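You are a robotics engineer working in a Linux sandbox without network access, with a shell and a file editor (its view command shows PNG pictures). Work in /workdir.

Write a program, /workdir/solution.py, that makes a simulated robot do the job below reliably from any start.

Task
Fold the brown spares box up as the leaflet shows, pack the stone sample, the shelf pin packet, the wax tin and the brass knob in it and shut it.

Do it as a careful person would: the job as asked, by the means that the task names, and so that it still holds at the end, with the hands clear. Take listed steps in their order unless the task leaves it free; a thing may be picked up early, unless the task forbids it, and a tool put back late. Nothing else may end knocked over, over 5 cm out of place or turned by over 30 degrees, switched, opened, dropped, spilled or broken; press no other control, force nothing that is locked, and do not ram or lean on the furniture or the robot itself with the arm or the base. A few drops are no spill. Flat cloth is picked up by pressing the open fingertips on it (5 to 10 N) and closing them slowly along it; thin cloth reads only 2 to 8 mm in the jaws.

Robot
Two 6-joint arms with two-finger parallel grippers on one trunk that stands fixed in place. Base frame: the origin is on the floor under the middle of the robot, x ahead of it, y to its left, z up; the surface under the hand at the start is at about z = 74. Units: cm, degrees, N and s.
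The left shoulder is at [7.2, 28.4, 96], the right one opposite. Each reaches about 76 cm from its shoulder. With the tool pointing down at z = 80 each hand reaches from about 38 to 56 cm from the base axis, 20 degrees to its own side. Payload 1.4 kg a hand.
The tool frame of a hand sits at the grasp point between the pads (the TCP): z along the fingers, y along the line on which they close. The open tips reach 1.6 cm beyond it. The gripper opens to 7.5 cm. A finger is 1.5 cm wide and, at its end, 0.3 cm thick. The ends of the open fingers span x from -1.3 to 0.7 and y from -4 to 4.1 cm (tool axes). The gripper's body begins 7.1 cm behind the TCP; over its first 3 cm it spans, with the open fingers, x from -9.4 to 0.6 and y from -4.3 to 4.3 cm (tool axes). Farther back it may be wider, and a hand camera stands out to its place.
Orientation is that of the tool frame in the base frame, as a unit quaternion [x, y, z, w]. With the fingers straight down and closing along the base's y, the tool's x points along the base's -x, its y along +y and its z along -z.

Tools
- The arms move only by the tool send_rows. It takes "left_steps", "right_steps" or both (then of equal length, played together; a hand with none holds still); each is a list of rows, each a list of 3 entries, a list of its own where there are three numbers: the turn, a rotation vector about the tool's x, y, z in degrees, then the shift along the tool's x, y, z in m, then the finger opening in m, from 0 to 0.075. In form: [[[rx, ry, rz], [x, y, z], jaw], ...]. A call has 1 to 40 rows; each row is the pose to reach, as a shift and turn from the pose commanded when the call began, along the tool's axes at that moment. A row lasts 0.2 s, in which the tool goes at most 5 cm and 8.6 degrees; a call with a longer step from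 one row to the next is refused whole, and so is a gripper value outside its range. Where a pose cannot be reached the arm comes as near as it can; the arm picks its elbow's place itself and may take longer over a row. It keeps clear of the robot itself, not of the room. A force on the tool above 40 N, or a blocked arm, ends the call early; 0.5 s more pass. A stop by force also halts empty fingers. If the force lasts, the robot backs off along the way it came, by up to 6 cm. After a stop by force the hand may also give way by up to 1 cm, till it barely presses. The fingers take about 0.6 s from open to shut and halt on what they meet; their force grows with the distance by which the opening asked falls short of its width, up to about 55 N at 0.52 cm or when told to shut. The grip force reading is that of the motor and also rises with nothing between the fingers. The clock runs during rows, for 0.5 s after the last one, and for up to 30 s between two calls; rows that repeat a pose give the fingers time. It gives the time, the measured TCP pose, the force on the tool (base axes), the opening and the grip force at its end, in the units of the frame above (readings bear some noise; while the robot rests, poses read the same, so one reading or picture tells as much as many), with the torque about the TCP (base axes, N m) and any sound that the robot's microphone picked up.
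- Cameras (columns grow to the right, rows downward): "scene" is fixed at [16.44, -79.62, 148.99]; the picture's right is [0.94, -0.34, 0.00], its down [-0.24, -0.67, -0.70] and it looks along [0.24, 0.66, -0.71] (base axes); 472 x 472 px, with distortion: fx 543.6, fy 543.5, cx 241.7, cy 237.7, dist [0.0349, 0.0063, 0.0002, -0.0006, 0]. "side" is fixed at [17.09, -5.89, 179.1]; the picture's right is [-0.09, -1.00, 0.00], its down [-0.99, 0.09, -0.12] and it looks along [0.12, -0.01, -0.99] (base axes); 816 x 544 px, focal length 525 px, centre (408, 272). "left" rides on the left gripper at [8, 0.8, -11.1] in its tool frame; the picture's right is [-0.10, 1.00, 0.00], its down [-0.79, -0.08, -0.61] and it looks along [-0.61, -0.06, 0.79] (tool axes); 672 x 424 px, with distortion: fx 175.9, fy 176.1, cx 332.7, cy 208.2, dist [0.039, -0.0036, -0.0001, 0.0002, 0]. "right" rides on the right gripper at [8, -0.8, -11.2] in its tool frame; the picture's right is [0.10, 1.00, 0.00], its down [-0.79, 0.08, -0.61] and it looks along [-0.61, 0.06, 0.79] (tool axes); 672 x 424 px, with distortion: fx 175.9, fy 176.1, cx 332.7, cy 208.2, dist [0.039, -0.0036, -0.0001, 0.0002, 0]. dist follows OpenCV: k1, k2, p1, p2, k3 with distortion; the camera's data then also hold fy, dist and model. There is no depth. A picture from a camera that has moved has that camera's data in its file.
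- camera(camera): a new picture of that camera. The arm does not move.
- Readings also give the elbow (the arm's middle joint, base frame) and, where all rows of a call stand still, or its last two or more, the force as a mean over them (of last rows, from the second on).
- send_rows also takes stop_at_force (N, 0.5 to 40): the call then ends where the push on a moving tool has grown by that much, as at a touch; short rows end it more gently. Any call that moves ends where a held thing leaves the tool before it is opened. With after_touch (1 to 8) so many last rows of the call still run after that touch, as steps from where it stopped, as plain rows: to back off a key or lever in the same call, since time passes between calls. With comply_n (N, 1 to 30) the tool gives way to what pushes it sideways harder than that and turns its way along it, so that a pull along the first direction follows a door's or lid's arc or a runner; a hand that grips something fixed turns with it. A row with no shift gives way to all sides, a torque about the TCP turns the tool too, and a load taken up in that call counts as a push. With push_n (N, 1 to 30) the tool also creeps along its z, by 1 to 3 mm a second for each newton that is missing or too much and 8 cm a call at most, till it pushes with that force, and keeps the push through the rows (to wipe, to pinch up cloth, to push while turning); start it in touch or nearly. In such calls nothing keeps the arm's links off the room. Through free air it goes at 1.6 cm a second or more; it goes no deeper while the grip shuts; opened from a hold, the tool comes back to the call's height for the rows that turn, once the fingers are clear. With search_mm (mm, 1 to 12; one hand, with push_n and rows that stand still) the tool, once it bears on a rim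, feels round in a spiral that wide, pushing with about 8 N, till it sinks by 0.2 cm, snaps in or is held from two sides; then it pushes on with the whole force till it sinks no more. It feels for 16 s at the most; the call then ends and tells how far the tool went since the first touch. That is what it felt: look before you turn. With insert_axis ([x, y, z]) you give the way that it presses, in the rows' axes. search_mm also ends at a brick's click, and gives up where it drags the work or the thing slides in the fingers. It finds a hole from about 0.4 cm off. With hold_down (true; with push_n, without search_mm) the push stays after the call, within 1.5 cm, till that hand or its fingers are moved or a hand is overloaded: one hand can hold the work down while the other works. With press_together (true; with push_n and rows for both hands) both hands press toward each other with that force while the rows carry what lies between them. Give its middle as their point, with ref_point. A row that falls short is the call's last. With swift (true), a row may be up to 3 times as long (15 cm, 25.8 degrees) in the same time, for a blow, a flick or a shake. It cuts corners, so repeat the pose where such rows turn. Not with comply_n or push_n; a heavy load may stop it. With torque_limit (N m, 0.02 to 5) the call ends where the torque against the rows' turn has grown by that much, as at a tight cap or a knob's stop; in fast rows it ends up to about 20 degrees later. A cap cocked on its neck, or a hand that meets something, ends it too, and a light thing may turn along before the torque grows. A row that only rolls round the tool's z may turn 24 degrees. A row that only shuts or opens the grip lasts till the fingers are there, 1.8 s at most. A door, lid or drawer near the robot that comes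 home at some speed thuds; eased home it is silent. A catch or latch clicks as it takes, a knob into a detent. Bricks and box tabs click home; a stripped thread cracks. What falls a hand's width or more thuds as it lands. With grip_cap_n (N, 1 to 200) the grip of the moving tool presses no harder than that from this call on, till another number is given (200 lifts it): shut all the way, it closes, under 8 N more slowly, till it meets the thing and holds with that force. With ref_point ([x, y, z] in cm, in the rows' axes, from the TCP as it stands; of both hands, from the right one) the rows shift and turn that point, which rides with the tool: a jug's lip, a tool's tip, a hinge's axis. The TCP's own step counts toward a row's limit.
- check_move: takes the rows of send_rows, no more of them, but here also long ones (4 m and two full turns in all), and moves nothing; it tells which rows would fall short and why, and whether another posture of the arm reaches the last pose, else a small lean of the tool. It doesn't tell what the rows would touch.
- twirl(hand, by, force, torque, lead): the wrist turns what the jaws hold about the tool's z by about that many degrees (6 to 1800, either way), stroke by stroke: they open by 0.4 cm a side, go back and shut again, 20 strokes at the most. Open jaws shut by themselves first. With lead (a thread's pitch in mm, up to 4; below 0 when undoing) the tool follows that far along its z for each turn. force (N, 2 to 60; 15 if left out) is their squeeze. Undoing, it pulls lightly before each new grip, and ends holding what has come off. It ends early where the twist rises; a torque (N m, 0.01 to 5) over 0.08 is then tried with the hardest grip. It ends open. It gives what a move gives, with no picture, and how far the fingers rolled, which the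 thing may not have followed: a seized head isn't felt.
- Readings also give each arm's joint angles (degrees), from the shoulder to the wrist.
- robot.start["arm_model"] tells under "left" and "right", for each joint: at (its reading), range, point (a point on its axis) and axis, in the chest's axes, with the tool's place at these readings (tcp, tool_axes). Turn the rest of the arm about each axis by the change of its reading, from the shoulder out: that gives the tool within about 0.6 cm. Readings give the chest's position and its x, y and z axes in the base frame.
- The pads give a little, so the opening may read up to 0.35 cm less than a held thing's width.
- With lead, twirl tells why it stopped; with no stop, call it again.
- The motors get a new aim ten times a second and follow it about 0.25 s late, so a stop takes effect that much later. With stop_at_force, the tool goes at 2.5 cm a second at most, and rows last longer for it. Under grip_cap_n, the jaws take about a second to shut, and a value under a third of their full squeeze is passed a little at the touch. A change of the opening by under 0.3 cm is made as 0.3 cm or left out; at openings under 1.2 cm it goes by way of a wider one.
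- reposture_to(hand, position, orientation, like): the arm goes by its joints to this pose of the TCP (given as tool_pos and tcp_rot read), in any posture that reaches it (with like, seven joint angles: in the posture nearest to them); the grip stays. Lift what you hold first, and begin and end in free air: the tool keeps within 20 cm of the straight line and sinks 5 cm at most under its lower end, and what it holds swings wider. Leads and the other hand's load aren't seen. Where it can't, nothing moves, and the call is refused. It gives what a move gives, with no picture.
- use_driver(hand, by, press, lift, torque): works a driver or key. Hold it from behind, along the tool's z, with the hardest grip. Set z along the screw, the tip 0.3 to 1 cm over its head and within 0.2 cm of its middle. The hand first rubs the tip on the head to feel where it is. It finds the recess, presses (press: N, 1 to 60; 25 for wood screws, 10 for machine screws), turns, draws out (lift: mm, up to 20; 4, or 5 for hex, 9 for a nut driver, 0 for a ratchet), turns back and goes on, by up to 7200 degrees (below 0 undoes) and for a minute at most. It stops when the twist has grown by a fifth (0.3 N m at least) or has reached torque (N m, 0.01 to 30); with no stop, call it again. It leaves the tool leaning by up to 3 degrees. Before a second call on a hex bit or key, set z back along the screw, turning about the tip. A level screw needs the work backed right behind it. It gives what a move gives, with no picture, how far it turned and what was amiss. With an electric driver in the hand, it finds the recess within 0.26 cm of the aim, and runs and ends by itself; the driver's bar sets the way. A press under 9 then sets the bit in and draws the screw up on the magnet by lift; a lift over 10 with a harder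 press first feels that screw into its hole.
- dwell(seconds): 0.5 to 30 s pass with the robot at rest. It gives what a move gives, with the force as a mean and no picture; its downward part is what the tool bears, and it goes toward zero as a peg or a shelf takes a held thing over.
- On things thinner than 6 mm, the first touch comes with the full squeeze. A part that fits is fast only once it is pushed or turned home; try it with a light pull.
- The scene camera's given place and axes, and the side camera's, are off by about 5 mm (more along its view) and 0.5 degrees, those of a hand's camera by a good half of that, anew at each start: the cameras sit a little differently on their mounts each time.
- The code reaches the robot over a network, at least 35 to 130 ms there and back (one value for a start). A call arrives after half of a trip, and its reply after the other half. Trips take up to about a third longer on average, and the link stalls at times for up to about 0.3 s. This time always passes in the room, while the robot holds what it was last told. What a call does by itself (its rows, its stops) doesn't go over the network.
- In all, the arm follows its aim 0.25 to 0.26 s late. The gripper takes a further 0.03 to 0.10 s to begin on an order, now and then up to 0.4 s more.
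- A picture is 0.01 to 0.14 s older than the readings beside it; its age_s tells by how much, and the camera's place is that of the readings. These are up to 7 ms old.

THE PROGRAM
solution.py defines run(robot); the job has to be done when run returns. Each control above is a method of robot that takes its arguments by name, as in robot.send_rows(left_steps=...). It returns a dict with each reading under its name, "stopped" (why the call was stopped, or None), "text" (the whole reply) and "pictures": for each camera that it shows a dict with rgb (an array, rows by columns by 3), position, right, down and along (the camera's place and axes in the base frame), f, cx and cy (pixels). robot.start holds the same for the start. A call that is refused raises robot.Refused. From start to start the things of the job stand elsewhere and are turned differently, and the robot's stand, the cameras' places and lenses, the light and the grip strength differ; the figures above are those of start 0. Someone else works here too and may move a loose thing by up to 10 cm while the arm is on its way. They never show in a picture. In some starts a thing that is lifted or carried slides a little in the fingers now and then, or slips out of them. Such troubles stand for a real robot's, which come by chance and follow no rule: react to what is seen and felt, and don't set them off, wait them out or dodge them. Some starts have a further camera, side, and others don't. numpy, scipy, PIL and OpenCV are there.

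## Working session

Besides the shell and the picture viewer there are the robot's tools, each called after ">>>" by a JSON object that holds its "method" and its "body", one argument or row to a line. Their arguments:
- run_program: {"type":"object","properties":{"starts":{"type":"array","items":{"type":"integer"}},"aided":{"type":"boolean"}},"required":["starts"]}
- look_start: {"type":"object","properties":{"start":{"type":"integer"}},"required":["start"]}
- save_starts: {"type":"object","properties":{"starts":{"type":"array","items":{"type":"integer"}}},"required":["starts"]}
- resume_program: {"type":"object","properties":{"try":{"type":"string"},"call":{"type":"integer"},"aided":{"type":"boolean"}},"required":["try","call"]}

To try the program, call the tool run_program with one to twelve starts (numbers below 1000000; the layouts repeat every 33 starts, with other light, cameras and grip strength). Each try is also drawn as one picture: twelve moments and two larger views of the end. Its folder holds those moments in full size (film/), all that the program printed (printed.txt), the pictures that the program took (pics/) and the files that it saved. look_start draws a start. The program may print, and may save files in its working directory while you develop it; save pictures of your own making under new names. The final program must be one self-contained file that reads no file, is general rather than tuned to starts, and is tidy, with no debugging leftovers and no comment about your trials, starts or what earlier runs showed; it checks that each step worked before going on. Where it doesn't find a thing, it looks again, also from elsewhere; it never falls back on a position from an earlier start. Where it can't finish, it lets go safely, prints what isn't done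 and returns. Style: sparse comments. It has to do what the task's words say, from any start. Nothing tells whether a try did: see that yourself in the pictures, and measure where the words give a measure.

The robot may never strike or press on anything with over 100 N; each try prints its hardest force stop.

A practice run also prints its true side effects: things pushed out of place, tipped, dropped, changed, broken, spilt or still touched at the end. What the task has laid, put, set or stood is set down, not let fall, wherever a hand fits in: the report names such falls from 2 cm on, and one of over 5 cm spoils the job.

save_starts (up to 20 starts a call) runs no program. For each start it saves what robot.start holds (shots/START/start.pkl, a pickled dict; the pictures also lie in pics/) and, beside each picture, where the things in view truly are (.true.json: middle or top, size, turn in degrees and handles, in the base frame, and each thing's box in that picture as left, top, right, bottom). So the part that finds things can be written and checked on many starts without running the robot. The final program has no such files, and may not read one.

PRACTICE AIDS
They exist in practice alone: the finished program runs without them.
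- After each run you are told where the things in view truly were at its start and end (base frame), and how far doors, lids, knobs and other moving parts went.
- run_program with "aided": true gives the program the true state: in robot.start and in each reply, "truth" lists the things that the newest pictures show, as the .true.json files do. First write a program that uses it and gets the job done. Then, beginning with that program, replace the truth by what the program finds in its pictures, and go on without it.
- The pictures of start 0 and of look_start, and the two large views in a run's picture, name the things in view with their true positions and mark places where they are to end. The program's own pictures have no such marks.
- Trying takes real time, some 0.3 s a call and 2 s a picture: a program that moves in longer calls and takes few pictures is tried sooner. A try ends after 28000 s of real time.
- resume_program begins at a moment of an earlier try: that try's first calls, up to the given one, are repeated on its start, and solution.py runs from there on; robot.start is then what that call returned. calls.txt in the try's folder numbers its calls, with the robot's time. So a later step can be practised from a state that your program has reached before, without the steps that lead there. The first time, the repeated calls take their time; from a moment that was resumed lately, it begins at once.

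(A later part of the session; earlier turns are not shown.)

```bash
cd /workdir; cat src/c_vision.py src/d_cell.py
```

```text
# ---------------------------------------------------------------- pictures

def table_grid(xs, ys, step, height=0):
    return np.dstack(np.meshgrid(np.arange(*xs, step, float), np.arange(*ys, step, float), TABLE + height))


def camera_pose(picture):
    return pose(squared_up(np.transpose([picture['right'], picture['down'], picture['along']])), picture['position'])


class View:
    """An undistorted picture as colour cues, measured against the colour of the table."""

    def __init__(self, picture, camera, hidden=(), white=None):
        self.camera = camera
        self.f = np.array([picture['f'], picture.get('fy', picture['f'])])
        self.centre = np.array([picture['cx'], picture['cy']])
        K = np.array([[self.f[0], 0, self.centre[0]], [0, self.f[1], self.centre[1]], [0, 0, 1]])
        rgb = np.dstack([picture['rgb'], np.ones_like(picture['rgb'][..., 0])]).astype(np.float32)
        rgb = cv2.undistort(rgb, K, np.array(picture.get('dist', np.zeros(5)), float))
        known = (rgb[..., 3] > 0.99).astype(np.uint8)
        for points in hidden:
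            self.paint(known, points, 0)
        self.known = cv2.erode(known, np.ones((7, 7), np.uint8), borderValue=0).astype(np.float32)
        r, g, b = np.log(cv2.GaussianBlur(rgb[..., :3], (0, 0), 0.7) + 3).transpose(2, 0, 1)
        self.cues = np.dstack([r - g, g - b, (r + g + b) / 3])
        self.white = self.table_colour() if white is None else white
        self.cues -= self.white
        card = np.clip(self.cues[..., 0] / 0.21 + self.cues[..., 1] / 0.53, -0.1, 1.1)
        sure = self.known * np.clip((self.cues[..., 2] + self.white[2] - 2.6) / 0.6, 0, 1)
        self.vote = cv2.resize(np.clip(4 * card - 2, -1, 1) * sure, None, fx=0.5, fy=0.5, interpolation=cv2.INTER_AREA)
        slopes = [cv2.Sobel(cv2.GaussianBlur(m, (0, 0), 0.6), cv2.CV_32F, *d, scale=1 / 8)
                  for m in (card, self.cues[..., 2]) for d in ((1, 0), (0, 1))]
        self.slopes = np.dstack(slopes) * self.known[..., None]

    def local(self, points):
        return (np.asarray(points, float) - self.camera[:3, 3]) @ self.camera[:3, :3]

    def pixels(self, points):
        c = self.local(points)
        return self.centre + self.f * c[..., :2] / np.maximum(c[..., 2:], 1e-3)

    def rays(self, pixels):
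        xy = (pixels - self.centre) / self.f
        return np.concatenate([xy, np.ones_like(xy[..., :1])], -1) @ self.camera[:3, :3].T

    def paint(self, canvas, points, value, scale=1.0):
        """Fills the outline of a convex solid."""
        c = self.local(points)
        ahead = c[:, 2] > 1.5
        if not ahead.any():
            return
        a, b = c[ahead][:, None], c[~ahead][None]
        c = np.r_[c[ahead], (a + (b - a) * (a[..., 2:] - 1.5) / (a[..., 2:] - b[..., 2:])).reshape(-1, 3)]
        uv = (self.centre + 0.5 + self.f * c[:, :2] / c[:, 2:]) * scale - 0.5
        cv2.fillConvexPoly(canvas, cv2.convexHull(np.round(uv * 16).astype(np.int32)), value, cv2.LINE_8, 4)

    @staticmethod
    def pick(image, pixels):
        uv = np.atleast_3d(pixels).astype(np.float32)
        return cv2.remap(image, uv[..., 0], uv[..., 1], cv2.INTER_LINEAR)

    def from_above(self, image, points):
        pixels = (self.pixels(points) + 0.5) * len(image) / len(self.known) - 0.5
        return self.pick(image, np.where(self.local(points)[..., 2:] > 1, pixels, -9).clip(-9, 9999))

    def table_colour(self):
        grid = table_grid((28, 62), (-50, 50), 1)
        cues = self.from_above(self.cues, grid)[self.from_above(self.known, grid) > 0.99]
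        if len(cues) < 100:
            return np.float32([0.05, 0.19, 5.1])
        cues = cues[cues[:, 2] >= np.percentile(cues[:, 2], 40)]
        cues = cues[cues[:, 0] < np.percentile(cues[:, 0], 20) + 0.07]
        unclipped = cues[cues[:, 2] < 5.4]
        return np.median(unclipped if len(unclipped) > 50 else cues, 0)


# ---------------------------------------------------------------- fitting the box to pictures

Edges = namedtuple('Edges', 'panel point pixel normal rim weight')


def first_hits(panels, origin, rays):
    """Index (-1 for none) and depth of the first panel on each ray."""
    o = np.einsum('pi,pij->pj', origin - panels[:, :3, 3], panels[:, :3, :3])
    d = rays @ panels[:, :3, :3]
    t = (CARD / 2 - o[:, 2:]) / (d[..., 2] + 1e-9)
    xy = o[:, None, :2] + t[..., None] * d[..., :2]
    inside = (BOUNDS[..., :2] @ xy.transpose(0, 2, 1) + BOUNDS[..., 2:]).max(1) <= 0
    t = np.where(inside & (t > 0), t, 1e6)
    depth = t.min(0)
    return np.where(depth < 1e6, t.argmin(0), -1), depth


def visible_edges(view, panels, among=None):
    """The model's edge points that the view should show, against the background (rim) or other card."""
    keep = np.flatnonzero(np.ones(len(EDGE_PANEL)) if among is None else among[EDGE_PANEL])
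    k = EDGE_PANEL[keep]
    R = panels[k, :3, :3]
    point = np.einsum('nij,nj->ni', R[..., :2], EDGE_POINT[keep]) + R[..., 2] * CARD / 2 + panels[k, :3, 3]
    along, out = (np.einsum('nij,nj->ni', R[..., :2], v[keep]) for v in (EDGE_ALONG, EDGE_OUT))
    sight = np.cross(along, point - view.camera[:3, 3])
    point += R[..., 2] * CARD * 0.4 * np.tanh(3 * (sight * R[..., 2]).sum(1) / ((sight * out).sum(1) + 1e-9))[:, None]
    pixel, depth = view.pixels(point), view.local(point)[:, 2]
    tangent = (view.pixels(point + 0.1 * along) - pixel) * 8
    length = norm(tangent, axis=1) + 1e-9
    normal = np.c_[tangent[:, 1], -tangent[:, 0]] / length[:, None]
    normal *= np.sign(((view.pixels(point + 0.1 * out) - pixel) * normal).sum(1))[:, None]
    ok = (depth > 3) & (view.pick(view.known, pixel.clip(-9, 9999)[None])[0] > 0.99)
    k, point, pixel, depth, normal, length = (v[ok] for v in (k, point, pixel, depth, normal, length))
    probes = pixel + np.array([-2, 2, 4.0])[:, None, None] * normal
    hit, far = (v.reshape(3, -1) for v in first_hits(panels, view.camera[:3, 3], view.rays(probes).reshape(-1, 3)))
    rim = hit[1] < 0
    bend = abs((panels[k, :3, 2] * panels[hit[1], :3, 2]).sum(1))
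    ok = (hit[0] == k) & (hit[1] == hit[2]) & (hit[1] != k) & (far[1] > depth - 0.8)
    ok &= rim | (bend < 0.85) | (far[1] > depth + 2)
    weight = np.minimum(length, 8) / 8 * np.where(rim | (far[1] > depth + 1), 1, 0.5)
    return Edges(*(v[ok] for v in (k, point, pixel, normal, rim, weight)))


def edge_strength(view, edges, steps):
    g = view.pick(view.slopes, edges.pixel[:, None] + steps[:, None] * edges.normal[:, None])
    card, light = ((g[..., i:i + 2] * edges.normal[:, None]).sum(-1) for i in (0, 2))
    return np.where(edges.rim[:, None], -card / 0.16, abs(light) / 0.05)


def area_score(views, panels):
    total = 0
    for view in views:
        canvas = np.zeros(view.vote.shape, np.uint8)
        for P, corners in zip(panels, CORNERS):
            view.paint(canvas, apply(P, corners), 1, 0.5)
        total += cv2.mean(view.vote, canvas)[0] * cv2.countNonZero(canvas)
    return total


def edge_score(views, panels, among=None):
    total = 0
    for view in views:
        edges = visible_edges(view, panels, among)
        if len(edges.panel):
            strength = edge_strength(view, edges, np.arange(-2, 2.1)) * [0.7, 0.9, 1, 0.9, 0.7]
            total += edges.weight @ (strength.max(1).clip(0, 1) - 0.4)
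    return total


def climb(score, start, steps, rounds=3):
    """Pattern search for the best score."""
    x, steps = np.array(start, float), np.diag(np.array(steps, float))
    best = score(x)
    for _ in range(rounds):
        for _ in range(8):
            before = best
            for d in np.r_[steps, -steps]:
                s = score(x + d)
                if s > best:
                    best, x = s, x + d
            if best == before:
                break
        steps = steps / 2
    return x, best


def refine(views, box, angles, hinges, box_sd, camera_sd, reach):
    """Draws the model's edges onto those in the pictures; the cameras may give a little too."""
    angles, n = dict(angles), 6 + len(hinges)
    sd = np.r_[box_sd, [15] * len(hinges), np.tile(np.repeat(camera_sd, 3), len(views))]
    moved, support = np.zeros(len(sd)), np.zeros((len(NAMES), 2))
    for r in reach:
        panels, rows, misses, weights = placed(box, angles), [], [], []
        support[:] = 0
        for i, view in enumerate(views):
            e = visible_edges(view, panels)
            if not len(e.panel):
                continue
            steps = np.arange(-r - 1, r + 1.1, 0.5)
            g = edge_strength(view, e, steps)
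            peak = (np.minimum(g, 1 + 0.1 * g) * np.exp(-0.3 * (steps / r) ** 2)).argmax(1)
            near = g * (abs(steps - steps[peak, None]) <= 2)
            w = np.maximum(near - 0.6 * near.max(1, keepdims=True), 0) + 1e-9
            miss, found = w @ steps / w.sum(1), near.max(1) > 0.4
            c, m = view.local(e.point), e.normal * view.f
            pull = np.c_[m, -(m * c[:, :2]).sum(1) / c[:, 2]] / c[:, 2:] @ view.camera[:3, :3].T
            J = np.zeros((len(miss), len(sd)))
            J[:, :6] = np.c_[pull, np.radians(np.cross(e.point - box[:3, 3], pull))]
            for j, name in enumerate(hinges):
                P, p = panels[NAMES.index(name)], PANELS[name]
                speed = np.cross(P[:3, :2] @ p.axis, e.point - apply(P, (*p.pivot, CARD / 2)))
                J[:, 6 + j] = np.radians((speed * pull).sum(1)) * MOVES[name][e.panel]
            J[:, n + 6 * i:n + 6 * i + 6] = -np.c_[pull, np.radians(np.cross(e.point - view.camera[:3, 3], pull))]
            rows.append(J), misses.append(miss), weights.append(e.weight * found * np.where(e.rim, 1, 0.6))
            np.add.at(support, e.panel, np.c_[e.weight * found * (abs(miss) < 1.8), e.weight])
        if not rows:
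            break
        J, miss, weight = (np.concatenate(v) for v in (rows, misses, weights))
        step = np.zeros(len(sd))
        for scale in np.maximum([r / 2, r / 3, r / 4, r / 4], 1):
            w = weight / (1 + ((miss - J @ step) / scale) ** 2) ** 2 / scale ** 2
            spread = inv((J.T * w) @ J + np.diag(sd ** -2.0))
            step = spread @ ((J.T * w) @ miss - moved / sd ** 2)
        moved += step
        box = nudged(box, step[:6])
        for name, d in zip(hinges, step[6:]):
            angles[name] = angles.get(name, 0) + d
        for view, i in zip(views, range(n, len(sd), 6)):
            view.camera, view.spread = nudged(view.camera, step[i:i + 6]), spread[i:i + 6, i:i + 6]
    return box, angles, dict(zip(NAMES, support))


ON_TABLE = (2, 2, 0.02, 0.3, 0.3, 6)


def fit_box(views, box, angles, spans):
    """Pose and crease angles from a guess. spans gives, for each crease that is sought, its range."""
    angles = dict(angles)

    def scan(name, candidates):
        def score(a):
            panels = placed(box, {**angles, name: a})
            return edge_score(views, panels, MOVES[name]) + area_score(views, panels) / 25 - abs(a - angles[name]) / 40
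        angles[name] = max(candidates, key=score)

    for name in spans:
        angles.setdefault(name, 0)
    for size in (1.0, 0.5):
        x, _ = climb(lambda x: area_score(views, placed(box @ pose(rz(x[2]), (x[0], x[1], 0)), angles)),
                     (0, 0, 0), (size, size, 3 * size))
        box = box @ pose(rz(x[2]), (x[0], x[1], 0))
        for name, (low, high) in spans.items():
            scan(name, sweep(low, high, 4))
        box, angles, support = refine(views, box, angles, list(spans), ON_TABLE, (0.1, 0.25), (6, 4, 3))
    return box, angles, support


def blank_guesses(views):
    """The likeliest pose of the flat blank, and the likeliest one that is turned end for end."""
    grid = table_grid((0, 90), (-60, 60), 1)
    votes = sum(view.from_above(view.vote, grid) for view in views).clip(-2, 2)
    found = []
    for yaw in range(0, 360, 3):
        stencil = np.zeros((65, 65), np.float32)
        for corners in CORNERS:
            cv2.fillConvexPoly(stencil, np.int32(((corners @ rz(yaw).T)[:, :2] + 32) * 16), 1, cv2.LINE_8, 4)
        score = cv2.filter2D(votes, -1, stencil, borderType=cv2.BORDER_CONSTANT)
        found.append((score.max(), yaw, grid.reshape(-1, 3)[score.argmax(), :2]))
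    best = max(found, key=lambda f: f[0])
    other = max((f for f in found if abs(wrap(f[1] - best[1])) > 160), key=lambda f: f[0])
    return [flat(*xy, yaw) for _, yaw, xy in (best, other)]


def align(view, box, rough):
    """Moves the view's camera till the flat blank fits. Gives the edge points that fit, and those that should."""
    start, panels = view.camera, placed(box, {})

    def score(x):
        view.camera = nudged(start, x)
        return area_score([view], panels)
    if rough:
        view.camera = nudged(start, climb(score, np.zeros(6), (1, 1, 0.3, 2, 2, 2))[0])
    support = refine([view], box, {}, [], [1e-3] * 6, (1.5, 4), (10, 8, 6, 4, 3, 3))[2]
    return sum(support.values())


# ---------------------------------------------------------------- finding the things and the leaflet

# size: width (in the jaws), length, height; pinch: height of the fingertips, least and most opening, force in N;
# slot: the X of its row in the box, and the turn of the hand there
Thing = namedtuple('Thing', 'size round pinch slot')
THINGS = {
    'stone sample': Thing((5, 7, 1.8), False, (0.5, 4.4, 5.4, 25), (2.4, 90)),
    'shelf pin packet': Thing((5.4, 4, 1.8), False, (0.5, 3.4, 5.8, 8), (-2.9, 0)),
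    'wax tin': Thing((5, 5, 1.9), True, (0.5, 4.4, 5.4, 15), (2.4, 90)),
    'brass knob': Thing((3.4, 3.4, 2), True, (1.15, 1.1, 3.6, 20), (-2.9, 0)),
}


def ramp(x, zero, one):
    return np.clip((x - zero) / (one - zero), 0, 1)


def likeness(view, name):
    """How much each pixel looks like the thing (0 to 1); with no name, like the table or the card."""
    red, yellow, light = cv2.split(view.cues)
    if name == 'stone sample':
        return ramp(light, -0.5, -0.75) * ramp(abs(red + 0.02), 0.2, 0.1) * ramp(yellow, 0.06, -0.02)
    if name == 'shelf pin packet':
        return ramp(red + yellow, -0.25, -0.55)
    if name == 'wax tin':
        return ramp(yellow, -0.02, -0.08) * ramp(red, -0.2, -0.1) * ramp(light, -0.85, -0.55)
    if name == 'brass knob':
        return ramp(yellow - 0.5 * red, 0.2, 0.38)
    return ramp(yellow, -0.09, -0.03) * ramp(light, -1.2, -0.8) * ramp(yellow - 0.5 * red, 0.38, 0.2)


def solid(name):
    """Corners of the thing, with its width along y."""
    (width, length, height), is_round = THINGS[name][:2]
    if not is_round:
        return np.array([(x * length / 2, y * width / 2, z) for x in (-1, 1) for y in (-1, 1) for z in (0, height)])
    rings = ((1.5, 0), (1.7, 0.4), (0.8, 2)) if name == 'brass knob' else ((2.45, 1.1), (2.45, 1.9))
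    return np.array([(r * cos(a), r * sin(a), z) for r, z in rings for a in range(0, 360, 20)])


def radius(name):
    return norm(solid(name)[:, :2], axis=1).max()


def disc(reach, size):
    return (np.hypot(*np.mgrid[-size:size + 1, -size:size + 1]) <= reach).astype(np.float32)


def find_thing(views, name, xs=(19, 76), ys=(-56, 56)):
    """The thing's pose on the table, or None."""
    width, length, height = THINGS[name].size
    grid = table_grid((xs[0] - 8, xs[1] + 8), (ys[0] - 8, ys[1] + 8), 0.5, 0.6 * height)
    maps = [likeness(view, name) * view.known for view in views]
    sums = np.zeros((*grid.shape[:2], 3), np.float32)
    for view, like in zip(views, maps):
        weight = np.minimum(1, 40 / norm(grid - view.camera[:3, 3], axis=2, keepdims=True)) ** 2
        sums += weight * view.from_above(np.dstack([like, likeness(view, None) * view.known, view.known]), grid)
    core, ring = disc(min(width, length) - 0.6, 16), disc(2 * radius(name) + 5, 16) - disc(2 * radius(name) + 2, 16)
    inside, around = (cv2.filter2D(sums, -1, k / k.sum()) for k in (core, ring))
    score = inside[..., 0] / (inside[..., 2] + 0.04) * ramp(around[..., 1] / (around[..., 2] + 0.02), 0.3, 0.9)
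    score = score[16:-16, 16:-16]
    if score.max() < 0.3:
        return None
    spot = grid[16:-16, 16:-16].reshape(-1, 3)[score.argmax()]
    corners, votes = solid(name), [2 * like - view.known for view, like in zip(views, maps)]

    def cover(x, images):
        total = 0
        for view, image in zip(views, images):
            canvas = np.zeros(image.shape, np.uint8)
            view.paint(canvas, apply(flat(*x), corners), 1)
            total += cv2.mean(image, canvas)[0] * cv2.countNonZero(canvas)
        return total
    turns = [0] if THINGS[name].round else range(0, 180, 15)
    x = max(((*spot[:2], yaw) for yaw in turns), key=lambda x: cover(x, votes))
    x = climb(lambda x: cover(x, votes), x, (0.5, 0.5, 8), 4)[0]
    share = cover(x, maps) / max(cover(x, [view.known for view in views]), 60)
    return flat(*x) if share > 0.55 else None


def table_map(views, grid):
    """The share of the views in which each point looks like bare table or card."""
    sums = sum(view.from_above(np.dstack([likeness(view, None) * view.known, view.known]), grid) for view in views)
    return sums[..., 0] / (sums[..., 1] + 0.1)


def leaflet_foot(views, beyond):
    """The x at which the free table ends ahead of the robot; it is known to be free up to beyond."""
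    grid = table_grid((beyond, 90), (-14, 14), 0.25)
    known = sum(view.from_above(view.known, grid) for view in views).sum(0)
    other = sum(view.from_above(view.known * ramp(view.cues[..., 1], -0.01, -0.06), grid) for view in views).sum(0)
    ends = (other > 0.3 * known) | (known < 20)
    lasting = np.convolve(ends, np.ones(6), 'valid') == 6
    return grid[0, lasting.argmax() if lasting.any() else -1, 0]


# ---------------------------------------------------------------- moving and looking

WORLD = np.eye(4)
Shot = namedtuple('Shot', 'camera view nominal q reading')
Sighting = namedtuple('Sighting', 'shot placing camera weight')
ARM_SPREAD = [1, 1, 1, 4, 4, 4] + [0.25] * 3 + [0.3] * 3 + [0.4, 0.4, 1, 0.5]


def at(R, p, jaw=None):
    return pose(R, p), jaw


class Cell:
    """The two arms and the cameras, with what is known of the box."""

    def __init__(self, robot):
        self.robot = robot
        self.arms = {hand: Arm(hand, robot.start) for hand in HANDS}
        self.scene_errors, self.whites = np.zeros(6), {}
        self.sightings, self.placings = [], []
        self.box, self.angles, self.clicks = WORLD, {}, 0
        self.things, self.table, self.limit, self.place = {}, None, None, None

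    def call(self, control, **arguments):
        try:
            reply = getattr(self.robot, control)(**arguments)
        except self.robot.Refused as refusal:
            for arm in self.arms.values():
                arm.resync()
            raise Unreachable(f'{control} was refused: {refusal}') from None
        for arm in self.arms.values():
            arm.read(reply)
        self.clicks += sum(line.count('click') for line in reply['text'].splitlines() if line.startswith('heard'))
        return reply

    def wait(self, seconds):
        self.call('dwell', seconds=seconds)

    def jump(self, hand, P):
        """Goes through free air to a pose in the base frame, which also sets the commanded pose anew."""
        arm = self.arms[hand]
        q = arm.solve(P, arm.q)
        tool = arm.chain(q)[0]
        self.call('reposture_to', hand=hand, position=tool[:3, 3].tolist(),
                  orientation=Rotation.from_matrix(tool[:3, :3]).as_quat().tolist())
        arm.sent, arm.q_sent, arm.aim, arm.heading, arm.offset = tool, q, P, np.zeros(6), np.zeros(3)

    def plan(self, ways, speed, spin, jaw_speed):
        """Rows that take the hands, in step, along straight lines through their (pose, jaw) waypoints."""
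        rows = [{hand: (self.arms[hand].aim, self.arms[hand].q_sent, self.arms[hand].jaw) for hand in ways}]
        for i in range(max(map(len, ways.values()))):
            legs, n = {}, 1
            for hand, way in ways.items():
                (A, _, jaw), (B, to_jaw) = rows[-1][hand], way[min(i, len(way) - 1)]
                to_jaw = jaw if to_jaw is None else to_jaw
                legs[hand] = A, B, jaw, to_jaw
                n = max(n, *apart(A, B) / (speed, spin), abs(to_jaw - jaw) / jaw_speed)
            for k in sweep(0, 1, 1.001 / n)[1:]:
                row = {}
                for hand, (A, B, jaw, to_jaw) in legs.items():
                    arm, P = self.arms[hand], blend(A, B, k)
                    row[hand] = P, arm.solve(shift(*arm.offset) @ P, rows[-1][hand][1]), jaw + (to_jaw - jaw) * k
                rows.append(row)
        return rows[1:]

    def move_both(self, ways, frame=None, speed=3, spin=6, jaw_speed=2, hold=0, **options):
        """Moves the hands through waypoints, which are in the box frame unless another is given."""
        frame = self.box if frame is None else frame
        rows = self.plan({hand: [(frame @ P, jaw) for P, jaw in way] for hand, way in ways.items()},
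                         speed, spin, jaw_speed)
        rows += rows[-1:] * hold
        while rows:
            steps = {hand + '_steps': self.steps(hand, rows[:40]) for hand in ways}
            reply = self.call('send_rows', **steps, **options)
            stopped = reply['stopped'] or ('out of reach' if 'out of reach' in reply['text'] else None)
            if not stopped:
                rows = rows[40:]
                continue
            for hand in ways:
                self.arms[hand].resync()
            reached = re.search(r'row (\d+)', stopped)
            if 'left the tool' not in stopped or not reached:
                raise (Trouble if reply['stopped'] else Unreachable)(f'a move was stopped: {stopped}')
            rest = rows[max(int(reached[1]) - 1, 0):] or rows[-1:]
            rows = self.plan({hand: [row[hand][::2] for row in rest] for hand in ways}, speed, spin, OPEN)

    def reaches(self, ways, frame=WORLD):
        try:
            self.plan({hand: [(frame @ P, jaw) for P, jaw in way] for hand, way in ways.items()}, 4, 10, OPEN)
        except Unreachable:
            return False
        return True

    def move(self, hand, *way, **how):
        self.move_both({hand: way}, **how)

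    def steps(self, hand, rows):
        arm = self.arms[hand]
        origin = inv(arm.sent)
        poses = [origin @ arm.command(*row[hand]) for row in rows]
        return [[turn_of(D[:3, :3]).tolist(), (D[:3, 3] / 100).tolist(), float(np.clip(row[hand][2], 0, OPEN)) / 100]
                for D, row in zip(poses, rows)]

    def settle(self, hand, gain=1.0, limit=2.0):
        """Moves on by what the hand is short of its aim."""
        arm = self.arms[hand]
        arm.trim(gain, limit)
        self.move(hand, (arm.aim, None), frame=WORLD, hold=1)

    def relax(self, *hands):
        for arm in map(self.arms.get, hands):
            arm.aim, arm.offset = shift(*arm.offset) @ arm.aim, np.zeros(3)

    def aim(self, hand):
        return inv(self.box) @ self.arms[hand].aim

    def tip(self, hand):
        return (inv(self.box) @ self.arms[hand].now())[:3, 3]

    def camera_of(self, shot, errors=None):
        if shot.camera == 'scene':
            return nudged(shot.nominal, self.scene_errors if errors is None else errors)
        arm = self.arms[shot.camera]
        return arm.true_camera(shot.q, shot.reading, shot.nominal, arm.errors if errors is None else errors)

    def shoot(self, camera):
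        picture = self.robot.camera(camera=camera)['pictures'][camera]
        hidden = [BEAM]
        for hand, arm in self.arms.items():
            gripper, links = arm.silhouette()
            hidden += gripper if hand == camera else gripper + links
        arm = self.arms.get(camera)
        shot = Shot(camera, None, camera_pose(picture), arm and arm.q, arm and arm.reading)
        view = View(picture, self.camera_of(shot), hidden, self.whites.get(camera))
        self.whites[camera] = view.white
        return shot._replace(view=view)

    def views(self, cameras=('scene', *HANDS)):
        return [self.shoot(camera).view for camera in cameras]

    def calibrate(self, shots):
        """Takes shots of the flat blank where it now lies, and fits the errors of arms and cameras to all so far."""
        earlier = self.sightings
        self.placings.append([*self.box[:2, 3], yaw_of(self.box)])
        for rough in (True, False):
            self.sightings = list(earlier)
            for shot in shots:
                shot.view.camera = self.camera_of(shot)
                good, due = align(shot.view, self.box, rough)
                if good > max(25, 0.55 * due):
                    spread = 2 * shot.view.spread + np.diag(np.repeat([0.08, 0.2], 3) ** 2)
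                    self.sightings.append(Sighting(shot._replace(view=None), len(self.placings) - 1,
                                                   inv(self.box) @ shot.view.camera, inv(np.linalg.cholesky(spread))))
            self.fit_errors()
        for shot in shots:
            shot.view.camera = self.camera_of(shot)
        seen = [s.shot.camera for s in self.sightings[len(earlier):]]
        if min(seen.count(hand) for hand in HANDS) < 2:
            raise Trouble('the flat box is not seen well enough')

    def fit_errors(self):
        def split(x):
            return dict(zip((*HANDS, 'scene'), np.split(x[:38], (16, 32)))), x[38:].reshape(-1, 3)

        def misses(x):
            errors, placings = split(x)
            seen = [s.weight @ difference(flat(*placings[s.placing]) @ s.camera,
                                          self.camera_of(s.shot, errors[s.shot.camera])) for s in self.sightings]
            seen = [miss / (1 + miss @ miss / 30) ** 0.25 for miss in seen]
            return np.concatenate([*seen, x[:38] / (ARM_SPREAD * 2 + [0.6] * 6), (x[38:] - start[38:]) / 10])

        start = np.concatenate([arm.errors for arm in self.arms.values()] + [self.scene_errors, *self.placings])
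        errors, placings = split(least_squares(misses, start, ftol=1e-3, max_nfev=15).x)
        for hand, arm in self.arms.items():
            arm.errors = errors[hand]
            arm.aim = arm.true_tool(arm.q_sent, arm.chain(arm.q_sent)[0], arm.errors) @ TIP
        self.scene_errors, self.placings = errors['scene'], list(placings)
        self.box = flat(*placings[-1])


def ready(cell):
    """Both hands beside the box, looking at it."""
    cell.relax(*HANDS)
    cell.move_both({hand: [at(lean(hand, 10, 0, 90), (34, g * 21, TABLE + 13), OPEN)] for hand, g in SIDE.items()},
                   WORLD, hold=1)


def room_at(cell, P, jaw=OPEN):
    return card_distance(placed(cell.box, cell.angles), apply(P, gripper_skin(round(jaw)))).min()


def way_round(cell, hand, P, jaw):
    """Waypoints in the base frame that take the gripper to P, clear of the card."""
    arm, found = cell.arms[hand], []
    wide = max(jaw, arm.jaw)
    enough = min(2, room_at(cell, arm.aim, wide) - 0.2, room_at(cell, P, wide) - 0.2)
    for aside, up in (0, 0), (0, 5), (6, 3), (8, 9), (13, 0), (14, 8):
        D = shift(0, SIDE[hand] * aside, up)
        for way in [P], [D @ arm.aim, P], [D @ P, P], [D @ arm.aim, D @ P, P]:
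            if len(way) > 1 if aside or up else len(way) == 1:
                try:
                    rows = cell.plan({hand: [(Q, jaw) for Q in way]}, 3, 10, OPEN)
                except Unreachable:
                    continue
                found.append((min(room_at(cell, row[hand][0], wide) for row in rows), [(Q, jaw) for Q in way]))
                if found[-1][0] > enough:
                    return found[-1][1]
    return max(found, key=lambda f: f[0])[1] if found else [(P, jaw)]


def travel(cell, goals, frame=None, **how):
    """Takes each hand round the box to its (pose, jaw)."""
    frame = cell.box if frame is None else frame
    cell.move_both({hand: way_round(cell, hand, frame @ P, jaw) for hand, (P, jaw) in goals.items()}, WORLD, **how)


def tour(cell, stops, frame=None, hands=HANDS):
    """Shots from mirrored stops (lean angles, place)."""
    shots = []
    for angles, (x, y, z) in stops:
        goals = {hand: at(lean(hand, *angles), (x, SIDE[hand] * y, z), OPEN) for hand in hands}
        with suppress(Unreachable):
            travel(cell, goals, frame, hold=1)
        shots += [cell.shoot(hand) for hand in hands]
    return shots


def locate(cell, views, spans, *guesses):
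    """Fits the box to the views, from the angles so far or from guesses; looks wider if it has been moved."""
    cameras = [view.camera for view in views]

    def fit(box, angles):
        for view, camera in zip(views, cameras):
            view.camera = camera
        box, angles, support = fit_box(views, box, angles, spans)
        good, due = sum(support.values())
        return 2 * good - due, good / (due + 20), box, angles, support

    fits = []
    for angles in *guesses, cell.angles:
        if not fits or fits[-1][1] < 0.88:
            fits.append(fit(cell.box, angles))
    if max(f[1] for f in fits) < 0.65:
        around = [cell.box @ pose(rz(yaw), (x, y, 0)) for x in range(-12, 13, 3) for y in range(-12, 13, 3)
                  for yaw in range(-36, 37, 12)]
        for angles in *guesses, cell.angles:
            fits.append(fit(max(around, key=lambda P: area_score(views, placed(P, angles))), angles))
    _, share, box, angles, support = max(fits, key=lambda f: f[0])
    if share < 0.45:
        raise Trouble('the box is not seen well enough')
    cell.box, cell.angles = flat(*box[:2, 3], yaw_of(box)), angles
    return support
```

```bash
cd /workdir; cat src/e_things.py src/z_run.py
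```

```text
# ---------------------------------------------------------------- handling the things

TABLE_GRID = table_grid((0, 80), (-70, 70), 1)
SURVEY = [((0, 0, 0), (33, 17, 98)), ((10, 22, 25), (42, 16, 98)), ((-10, 5, -15), (38, 32, 98)),
          ((15, 0, 75), (33, 20, 94))]


def raised(P, height):
    return shift(z=height) @ P


def home(hand, jaw=None):
    return at(lean(hand, 0, 0, 15), (34, SIDE[hand] * 25, TABLE + 15), jaw)


def spot_near(cell, views, name, where, within):
    x, y = where[:2, 3]
    return find_thing(views, name, (x - within, x + within), (y - within, y + within))


def search(cell, names):
    """Looks the table over, from more and more places, till these things are found."""
    views = []
    for stop in SURVEY:
        views += [shot.view for shot in tour(cell, [stop], WORLD)] + cell.views(['scene'])
        cell.things.update({name: find_thing(views, name) for name in names})
        if all(cell.things[name] is not None for name in names):
            return
    raise Trouble('the ' + ' and the '.join(name for name in names if cell.things[name] is None) + ' cannot be found')


def leeway(cell, name, P):
    """The room that the open gripper at P has from the table, the other things and the raised card."""
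    points = apply(P, gripper_skin(OPEN))
    low = points[points[:, 2] < TABLE + 2.4]
    gaps = [norm(low[:, :2] - where[:2, 3], axis=1).min() - radius(other)
            for other, where in cell.things.items() if other != name and where is not None]
    if cell.angles:
        gaps.append(card_distance(placed(cell.box, cell.angles), points[points[:, 2] > TABLE + 1.5]).min() - 0.5)
    return min(gaps + [2]) if points[:, 2].min() > TABLE + 0.1 else -9


def bearing(cell, hand, where):
    x, y, _ = where[:3, 3] - cell.arms[hand].points[0]
    return np.degrees(np.arctan2(y, x))


def hand_for(cell, name):
    return 'left' if cell.things[name][1, 3] > 0 else 'right'


def grasps(cell, name, any_way):
    """Fingertip poses in the thing's frame that take it by its sides, the handiest first."""
    where, thing = cell.things[name], THINGS[name]
    found = []
    for yaw in range(0, 360, 15 if thing.round else 90 if any_way and thing.size[1] < 6 else 180):
        twist = wrap(yaw_of(where) + yaw - bearing(cell, hand_for(cell, name), where))
        for tilt in (0, 12, -12, 24, -24, 34, 43) if any_way else (0,):
            for roll in (0, -10, 10) if any_way else (0,):
                height = thing.pinch[0] + 0.4 * sin(abs(tilt)) + 0.05 * abs(roll)
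                G = pose(rz(yaw)) @ pose(rx(-roll) @ ry(-tilt) @ DOWN, (0.6 * sin(tilt), 0, height))
                room = leeway(cell, name, where @ G)
                if room > -0.5 and abs(twist) < 135:
                    found.append((abs(tilt) + 2 * abs(roll) + abs(twist) / 8 + 40 * max(0, 1 - room), G))
    return [G for _, G in sorted(found, key=lambda f: f[0])]


def go_home(cell, hand):
    if apart(cell.arms[hand].aim, home(hand)[0])[0] > 2:
        travel(cell, {hand: home(hand, OPEN)}, WORLD)


def approach(cell, name, any_way=False):
    """A grasp and the way to a pose over it, if there is one within reach."""
    hand = hand_for(cell, name)
    for least_elbow, G in product((45, 25), grasps(cell, name, any_way)):
        P = cell.things[name] @ G
        for way in [(raised(P, 9), OPEN)], [home(hand, OPEN), (raised(P, 9), OPEN)]:
            if (cell.reaches({hand: way + [(P, OPEN), (raised(shift(0.4) @ P, 3), OPEN)]})
                    and cell.plan({hand: way}, 4, 10, OPEN)[-1][hand][1][2] > least_elbow):
                return G, way
    return None, None


def pull_in(cell, name):
    """Draws a thing that lies too far or too near for a grasp along with the fingertips."""
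    where, hand = cell.things[name], hand_for(cell, name)
    way_in = np.array([38, SIDE[hand] * 33, TABLE]) - where[:3, 3]
    along, length = way_in / norm(way_in), min(norm(way_in), 11)
    rim = -(solid(name) @ where[:3, :3].T @ along).min()
    leans = [(rz(bearing(cell, hand, where)) @ ry(-tilt) @ DOWN, tilt) for tilt in (20, 32, 42, 48)]
    for R, tilt in leans + [(lean(hand, 0, -25, 90), 25)]:
        behind = rim + 1.8 + 1.6 * sin(tilt) / cos(tilt)
        start, end = (pose(R, where[:3, 3] + d * along + (0, 0, 0.9)) for d in (-behind, length - behind + 1))
        down, pull = [home(hand, 2), (raised(start, 6), 2), (raised(start, 2), 2)], [(start, 2), (end, 2)]
        if cell.reaches({hand: down + pull}):
            cell.move(hand, *down, frame=WORLD)
            cell.move(hand, *pull, frame=WORLD, speed=1)
            cell.move(hand, (shift(*-along) @ end, 2), (raised(end, 9), OPEN), frame=WORLD, hold=1)
            cell.things[name] = spot_near(cell, cell.views([hand]), name, shift(*along * length / 2) @ where, 12)
            return
    raise Trouble(f'the {name} is out of reach')


def pick(cell, name, any_way=False):
    """Takes the thing, still on the table, from straight above or any way. Gives the hand and the grasp."""
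    _, least, most, force = THINGS[name].pinch
    for _ in range(8):
        if cell.things[name] is None:
            search(cell, [name])
        hand = hand_for(cell, name)
        arm = cell.arms[hand]
        cell.relax(hand)
        go_home(cell, OTHER[hand])
        G, way = approach(cell, name, any_way)
        if G is None:
            (pull_in if any_way else park)(cell, name)
            continue
        cell.move(hand, *way, frame=WORLD, hold=5)
        for height, within in (3, 1.5), (2.6, 0.8):
            before = cell.things[name]
            seen = cell.things[name] = spot_near(cell, cell.views([hand]), name, before, 13)
            if seen is None:
                break
            swing = 0 if THINGS[name].round else wrap(yaw_of(seen) - yaw_of(before), 180)
            seen = cell.things[name] = flat(*seen[:2, 3], yaw_of(before) + swing)
            if apart(seen, before)[0] > within or abs(swing) > 12 or not cell.reaches({hand: [(seen @ G, OPEN)]}):
                break
            cell.move(hand, (raised(seen @ G, height), OPEN), frame=WORLD, speed=2, hold=3)
            arm.trim()
        else:
            cell.move(hand, (seen @ G, OPEN), frame=WORLD, speed=0.6, hold=1)
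            if arm.miss()[2] > -0.7:
                cell.move(hand, (seen @ G, 0), frame=WORLD, hold=4, grip_cap_n=force)
                if least < arm.width < most:
                    cell.relax(hand)
                    return hand, G
                cell.move(hand, (arm.aim, OPEN), frame=WORLD, hold=1)
        cell.move(hand, (shift(z=TABLE + 9 - arm.aim[2, 3]) @ arm.aim, OPEN), frame=WORLD)
    raise Trouble(f'the {name} could not be taken')


def carry(cell, hand, name, way, **how):
    """Moves a held thing, and checks that it is still in the fingers."""
    cell.move(hand, *[(P, 0) for P in way], frame=WORLD, **how)
    if cell.arms[hand].width < THINGS[name].pinch[1] - 0.4:
        cell.things[name] = None
        raise Trouble(f'the {name} slipped out of the fingers')


def set_down(cell, hand, name, P, gap=OPEN, rise=8):
    """Lowers the held thing from just above to the fingertip pose P, and lets it go."""
    arm = cell.arms[hand]
    arm.trim()
    carry(cell, hand, name, [raised(P, 0.05)], speed=1, hold=1)
    jaw = min(arm.width + gap, OPEN)
    cell.move(hand, (P, jaw), frame=WORLD, hold=2)
    cell.relax(hand)
    cell.move(hand, (raised(P, rise), jaw), frame=WORLD, hold=1, grip_cap_n=200)


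def is_aside(p, room, swept):
    """Whether a spot is clear of where the hands work and of the card in each of these placings."""
    return abs(p[1]) - room > 23 and all(card_distance(panels, [(*p, TABLE)])[0] > room + 1.5 for panels in swept)


def park(cell, name, swept=None):
    """Sets a thing aside, where it is out of the way and easy to take again."""
    hand, G = pick(cell, name, any_way=True)
    where, g, room = cell.things[name], SIDE[hand], radius(name) + 1
    swept = swept or [placed(cell.box, cell.angles)]
    others = [P[:2, 3] for other, P in cell.things.items() if other != name and P is not None]
    spots = [np.array((x, g * y)) for x in range(28, 52, 2) for y in range(26, 47, 2)]
    spots = [p for p in spots if is_aside(p, room, swept) and all(norm(p - q) > 10 for q in others)
             and cell.table[norm(TABLE_GRID[..., :2] - p, axis=2) < room + 1].all()]
    for p in sorted(spots, key=lambda p: norm(p - where[:2, 3]) + norm(p - (38, g * 30))):
        heading = yaw_of((where @ G)[:3, :3] @ DOWN)
        for swing in sorted((0, -heading / 2, -heading), key=lambda a: abs(heading + a)):
            goal = flat(*p, yaw_of(where) + swing)
            way = [raised(where @ G, 2.8), raised(goal @ G, 2.8)]
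            if cell.reaches({hand: [(P, 0) for P in way + [goal @ G, raised(goal @ G, 8)]]}):
                carry(cell, hand, name, way, speed=2, hold=1)
                set_down(cell, hand, name, goal @ G)
                cell.things[name] = spot_near(cell, cell.views([hand]), name, goal, 6)
                cell.move(hand, home(hand, OPEN), frame=WORLD)
                return
    set_down(cell, hand, name, where @ G)
    raise Trouble(f'there is no room to set the {name} aside')


# ---------------------------------------------------------------- the job

Step = namedtuple('Step', 'title tries action arguments')
STEPS = [Step(title, tries, action, arguments) for title, tries, action, *arguments in (
    ('find the flat box', 2, survey),
    ('clear the table round it', 8, clear_table),
    ('lay it out', 2, lay_out),
    ('measure it', 2, close_look),
    ('fold the right side up', 1, put_side_up, 'right'),
    ('fold the left side up', 1, put_side_up, 'left'),
    ('fold the back ears in', 1, put_back_ears_in),
    ('fold the left ears in', 1, put_ears_in, 'left'),
    ('fold the right ears in', 1, put_ears_in, 'right'),
    ('crease the front wall', 1, start_front),
    ('crease the inner wall', 1, start_inner),
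    ('put the front wall up and latch the inner wall', 1, put_front_up),
    ('crease the back wall', 1, start_back),
    ('put the back wall up', 3, put_lid_up),
    ('fold the left wing', 1, put_wing_in, 'left'),
    ('fold the right wing', 1, put_wing_in, 'right'),
    ('fold the flap', 1, put_flap_in),
    *[(f'pack the {name}', 7, pack, name) for name in THINGS],
    ('shut the lid', 1, shut))]


def release(cell, hand):
    """Opens the fingers, after lowering a thing that they hold till it rests."""
    arm = cell.arms[hand]
    arm.resync()
    if arm.jaw == 0 and arm.width > 1:
        with suppress(Trouble):
            cell.move(hand, (raised(arm.aim, TABLE + 1 - arm.aim[2, 3]), 0), frame=WORLD, speed=0.5, stop_at_force=8)
    cell.move(hand, (arm.aim, min(arm.width + 2.5, OPEN)), frame=WORLD, jaw_speed=0.7, hold=1, grip_cap_n=200)


def retreat(cell, hand):
    P, g = cell.arms[hand].aim, SIDE[hand]
    rest = pose(lean(hand, 10, 0, 45), (33, g * 27, TABLE + 18))
    ways = [[(Q, None) for Q in (out, shift(0, g * aside, max(0, TABLE + top - out[2, 3])) @ out, rest)]
            for top, aside in ((14, 3), (9, 6), (0, 0)) for out in [drawn_back(P, d) for d in (8, 5, 2, 0)]]
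    way = next((way for way in ways if cell.reaches({hand: way})), None)
    if way:
        cell.move(hand, *way, frame=WORLD, speed=2)
    cell.jump(hand, rest)


def withdraw(cell):
    """Lets go and brings both hands clear of the box."""
    cell.relax(*HANDS)
    for action in release, retreat:
        for hand in sorted(HANDS, key=lambda h: -cell.arms[h].aim[2, 3]):
            with suppress(Trouble):
                action(cell, hand)


def carry_out(cell, step):
    for tries_left in reversed(range(step.tries)):
        try:
            return step.action(cell, *step.arguments)
        except Trouble as trouble:
            print(f'{step.title}: {trouble}')
            withdraw(cell)
            if not tries_left:
                raise


def run(robot):
    cell = Cell(robot)
    for k, step in enumerate(STEPS):
        try:
            carry_out(cell, step)
        except Trouble:
            print('Not done: ' + '; '.join(step.title for step in STEPS[k:]) + '.')
            return
    withdraw(cell)
    print('The box is folded, packed and shut.')
```

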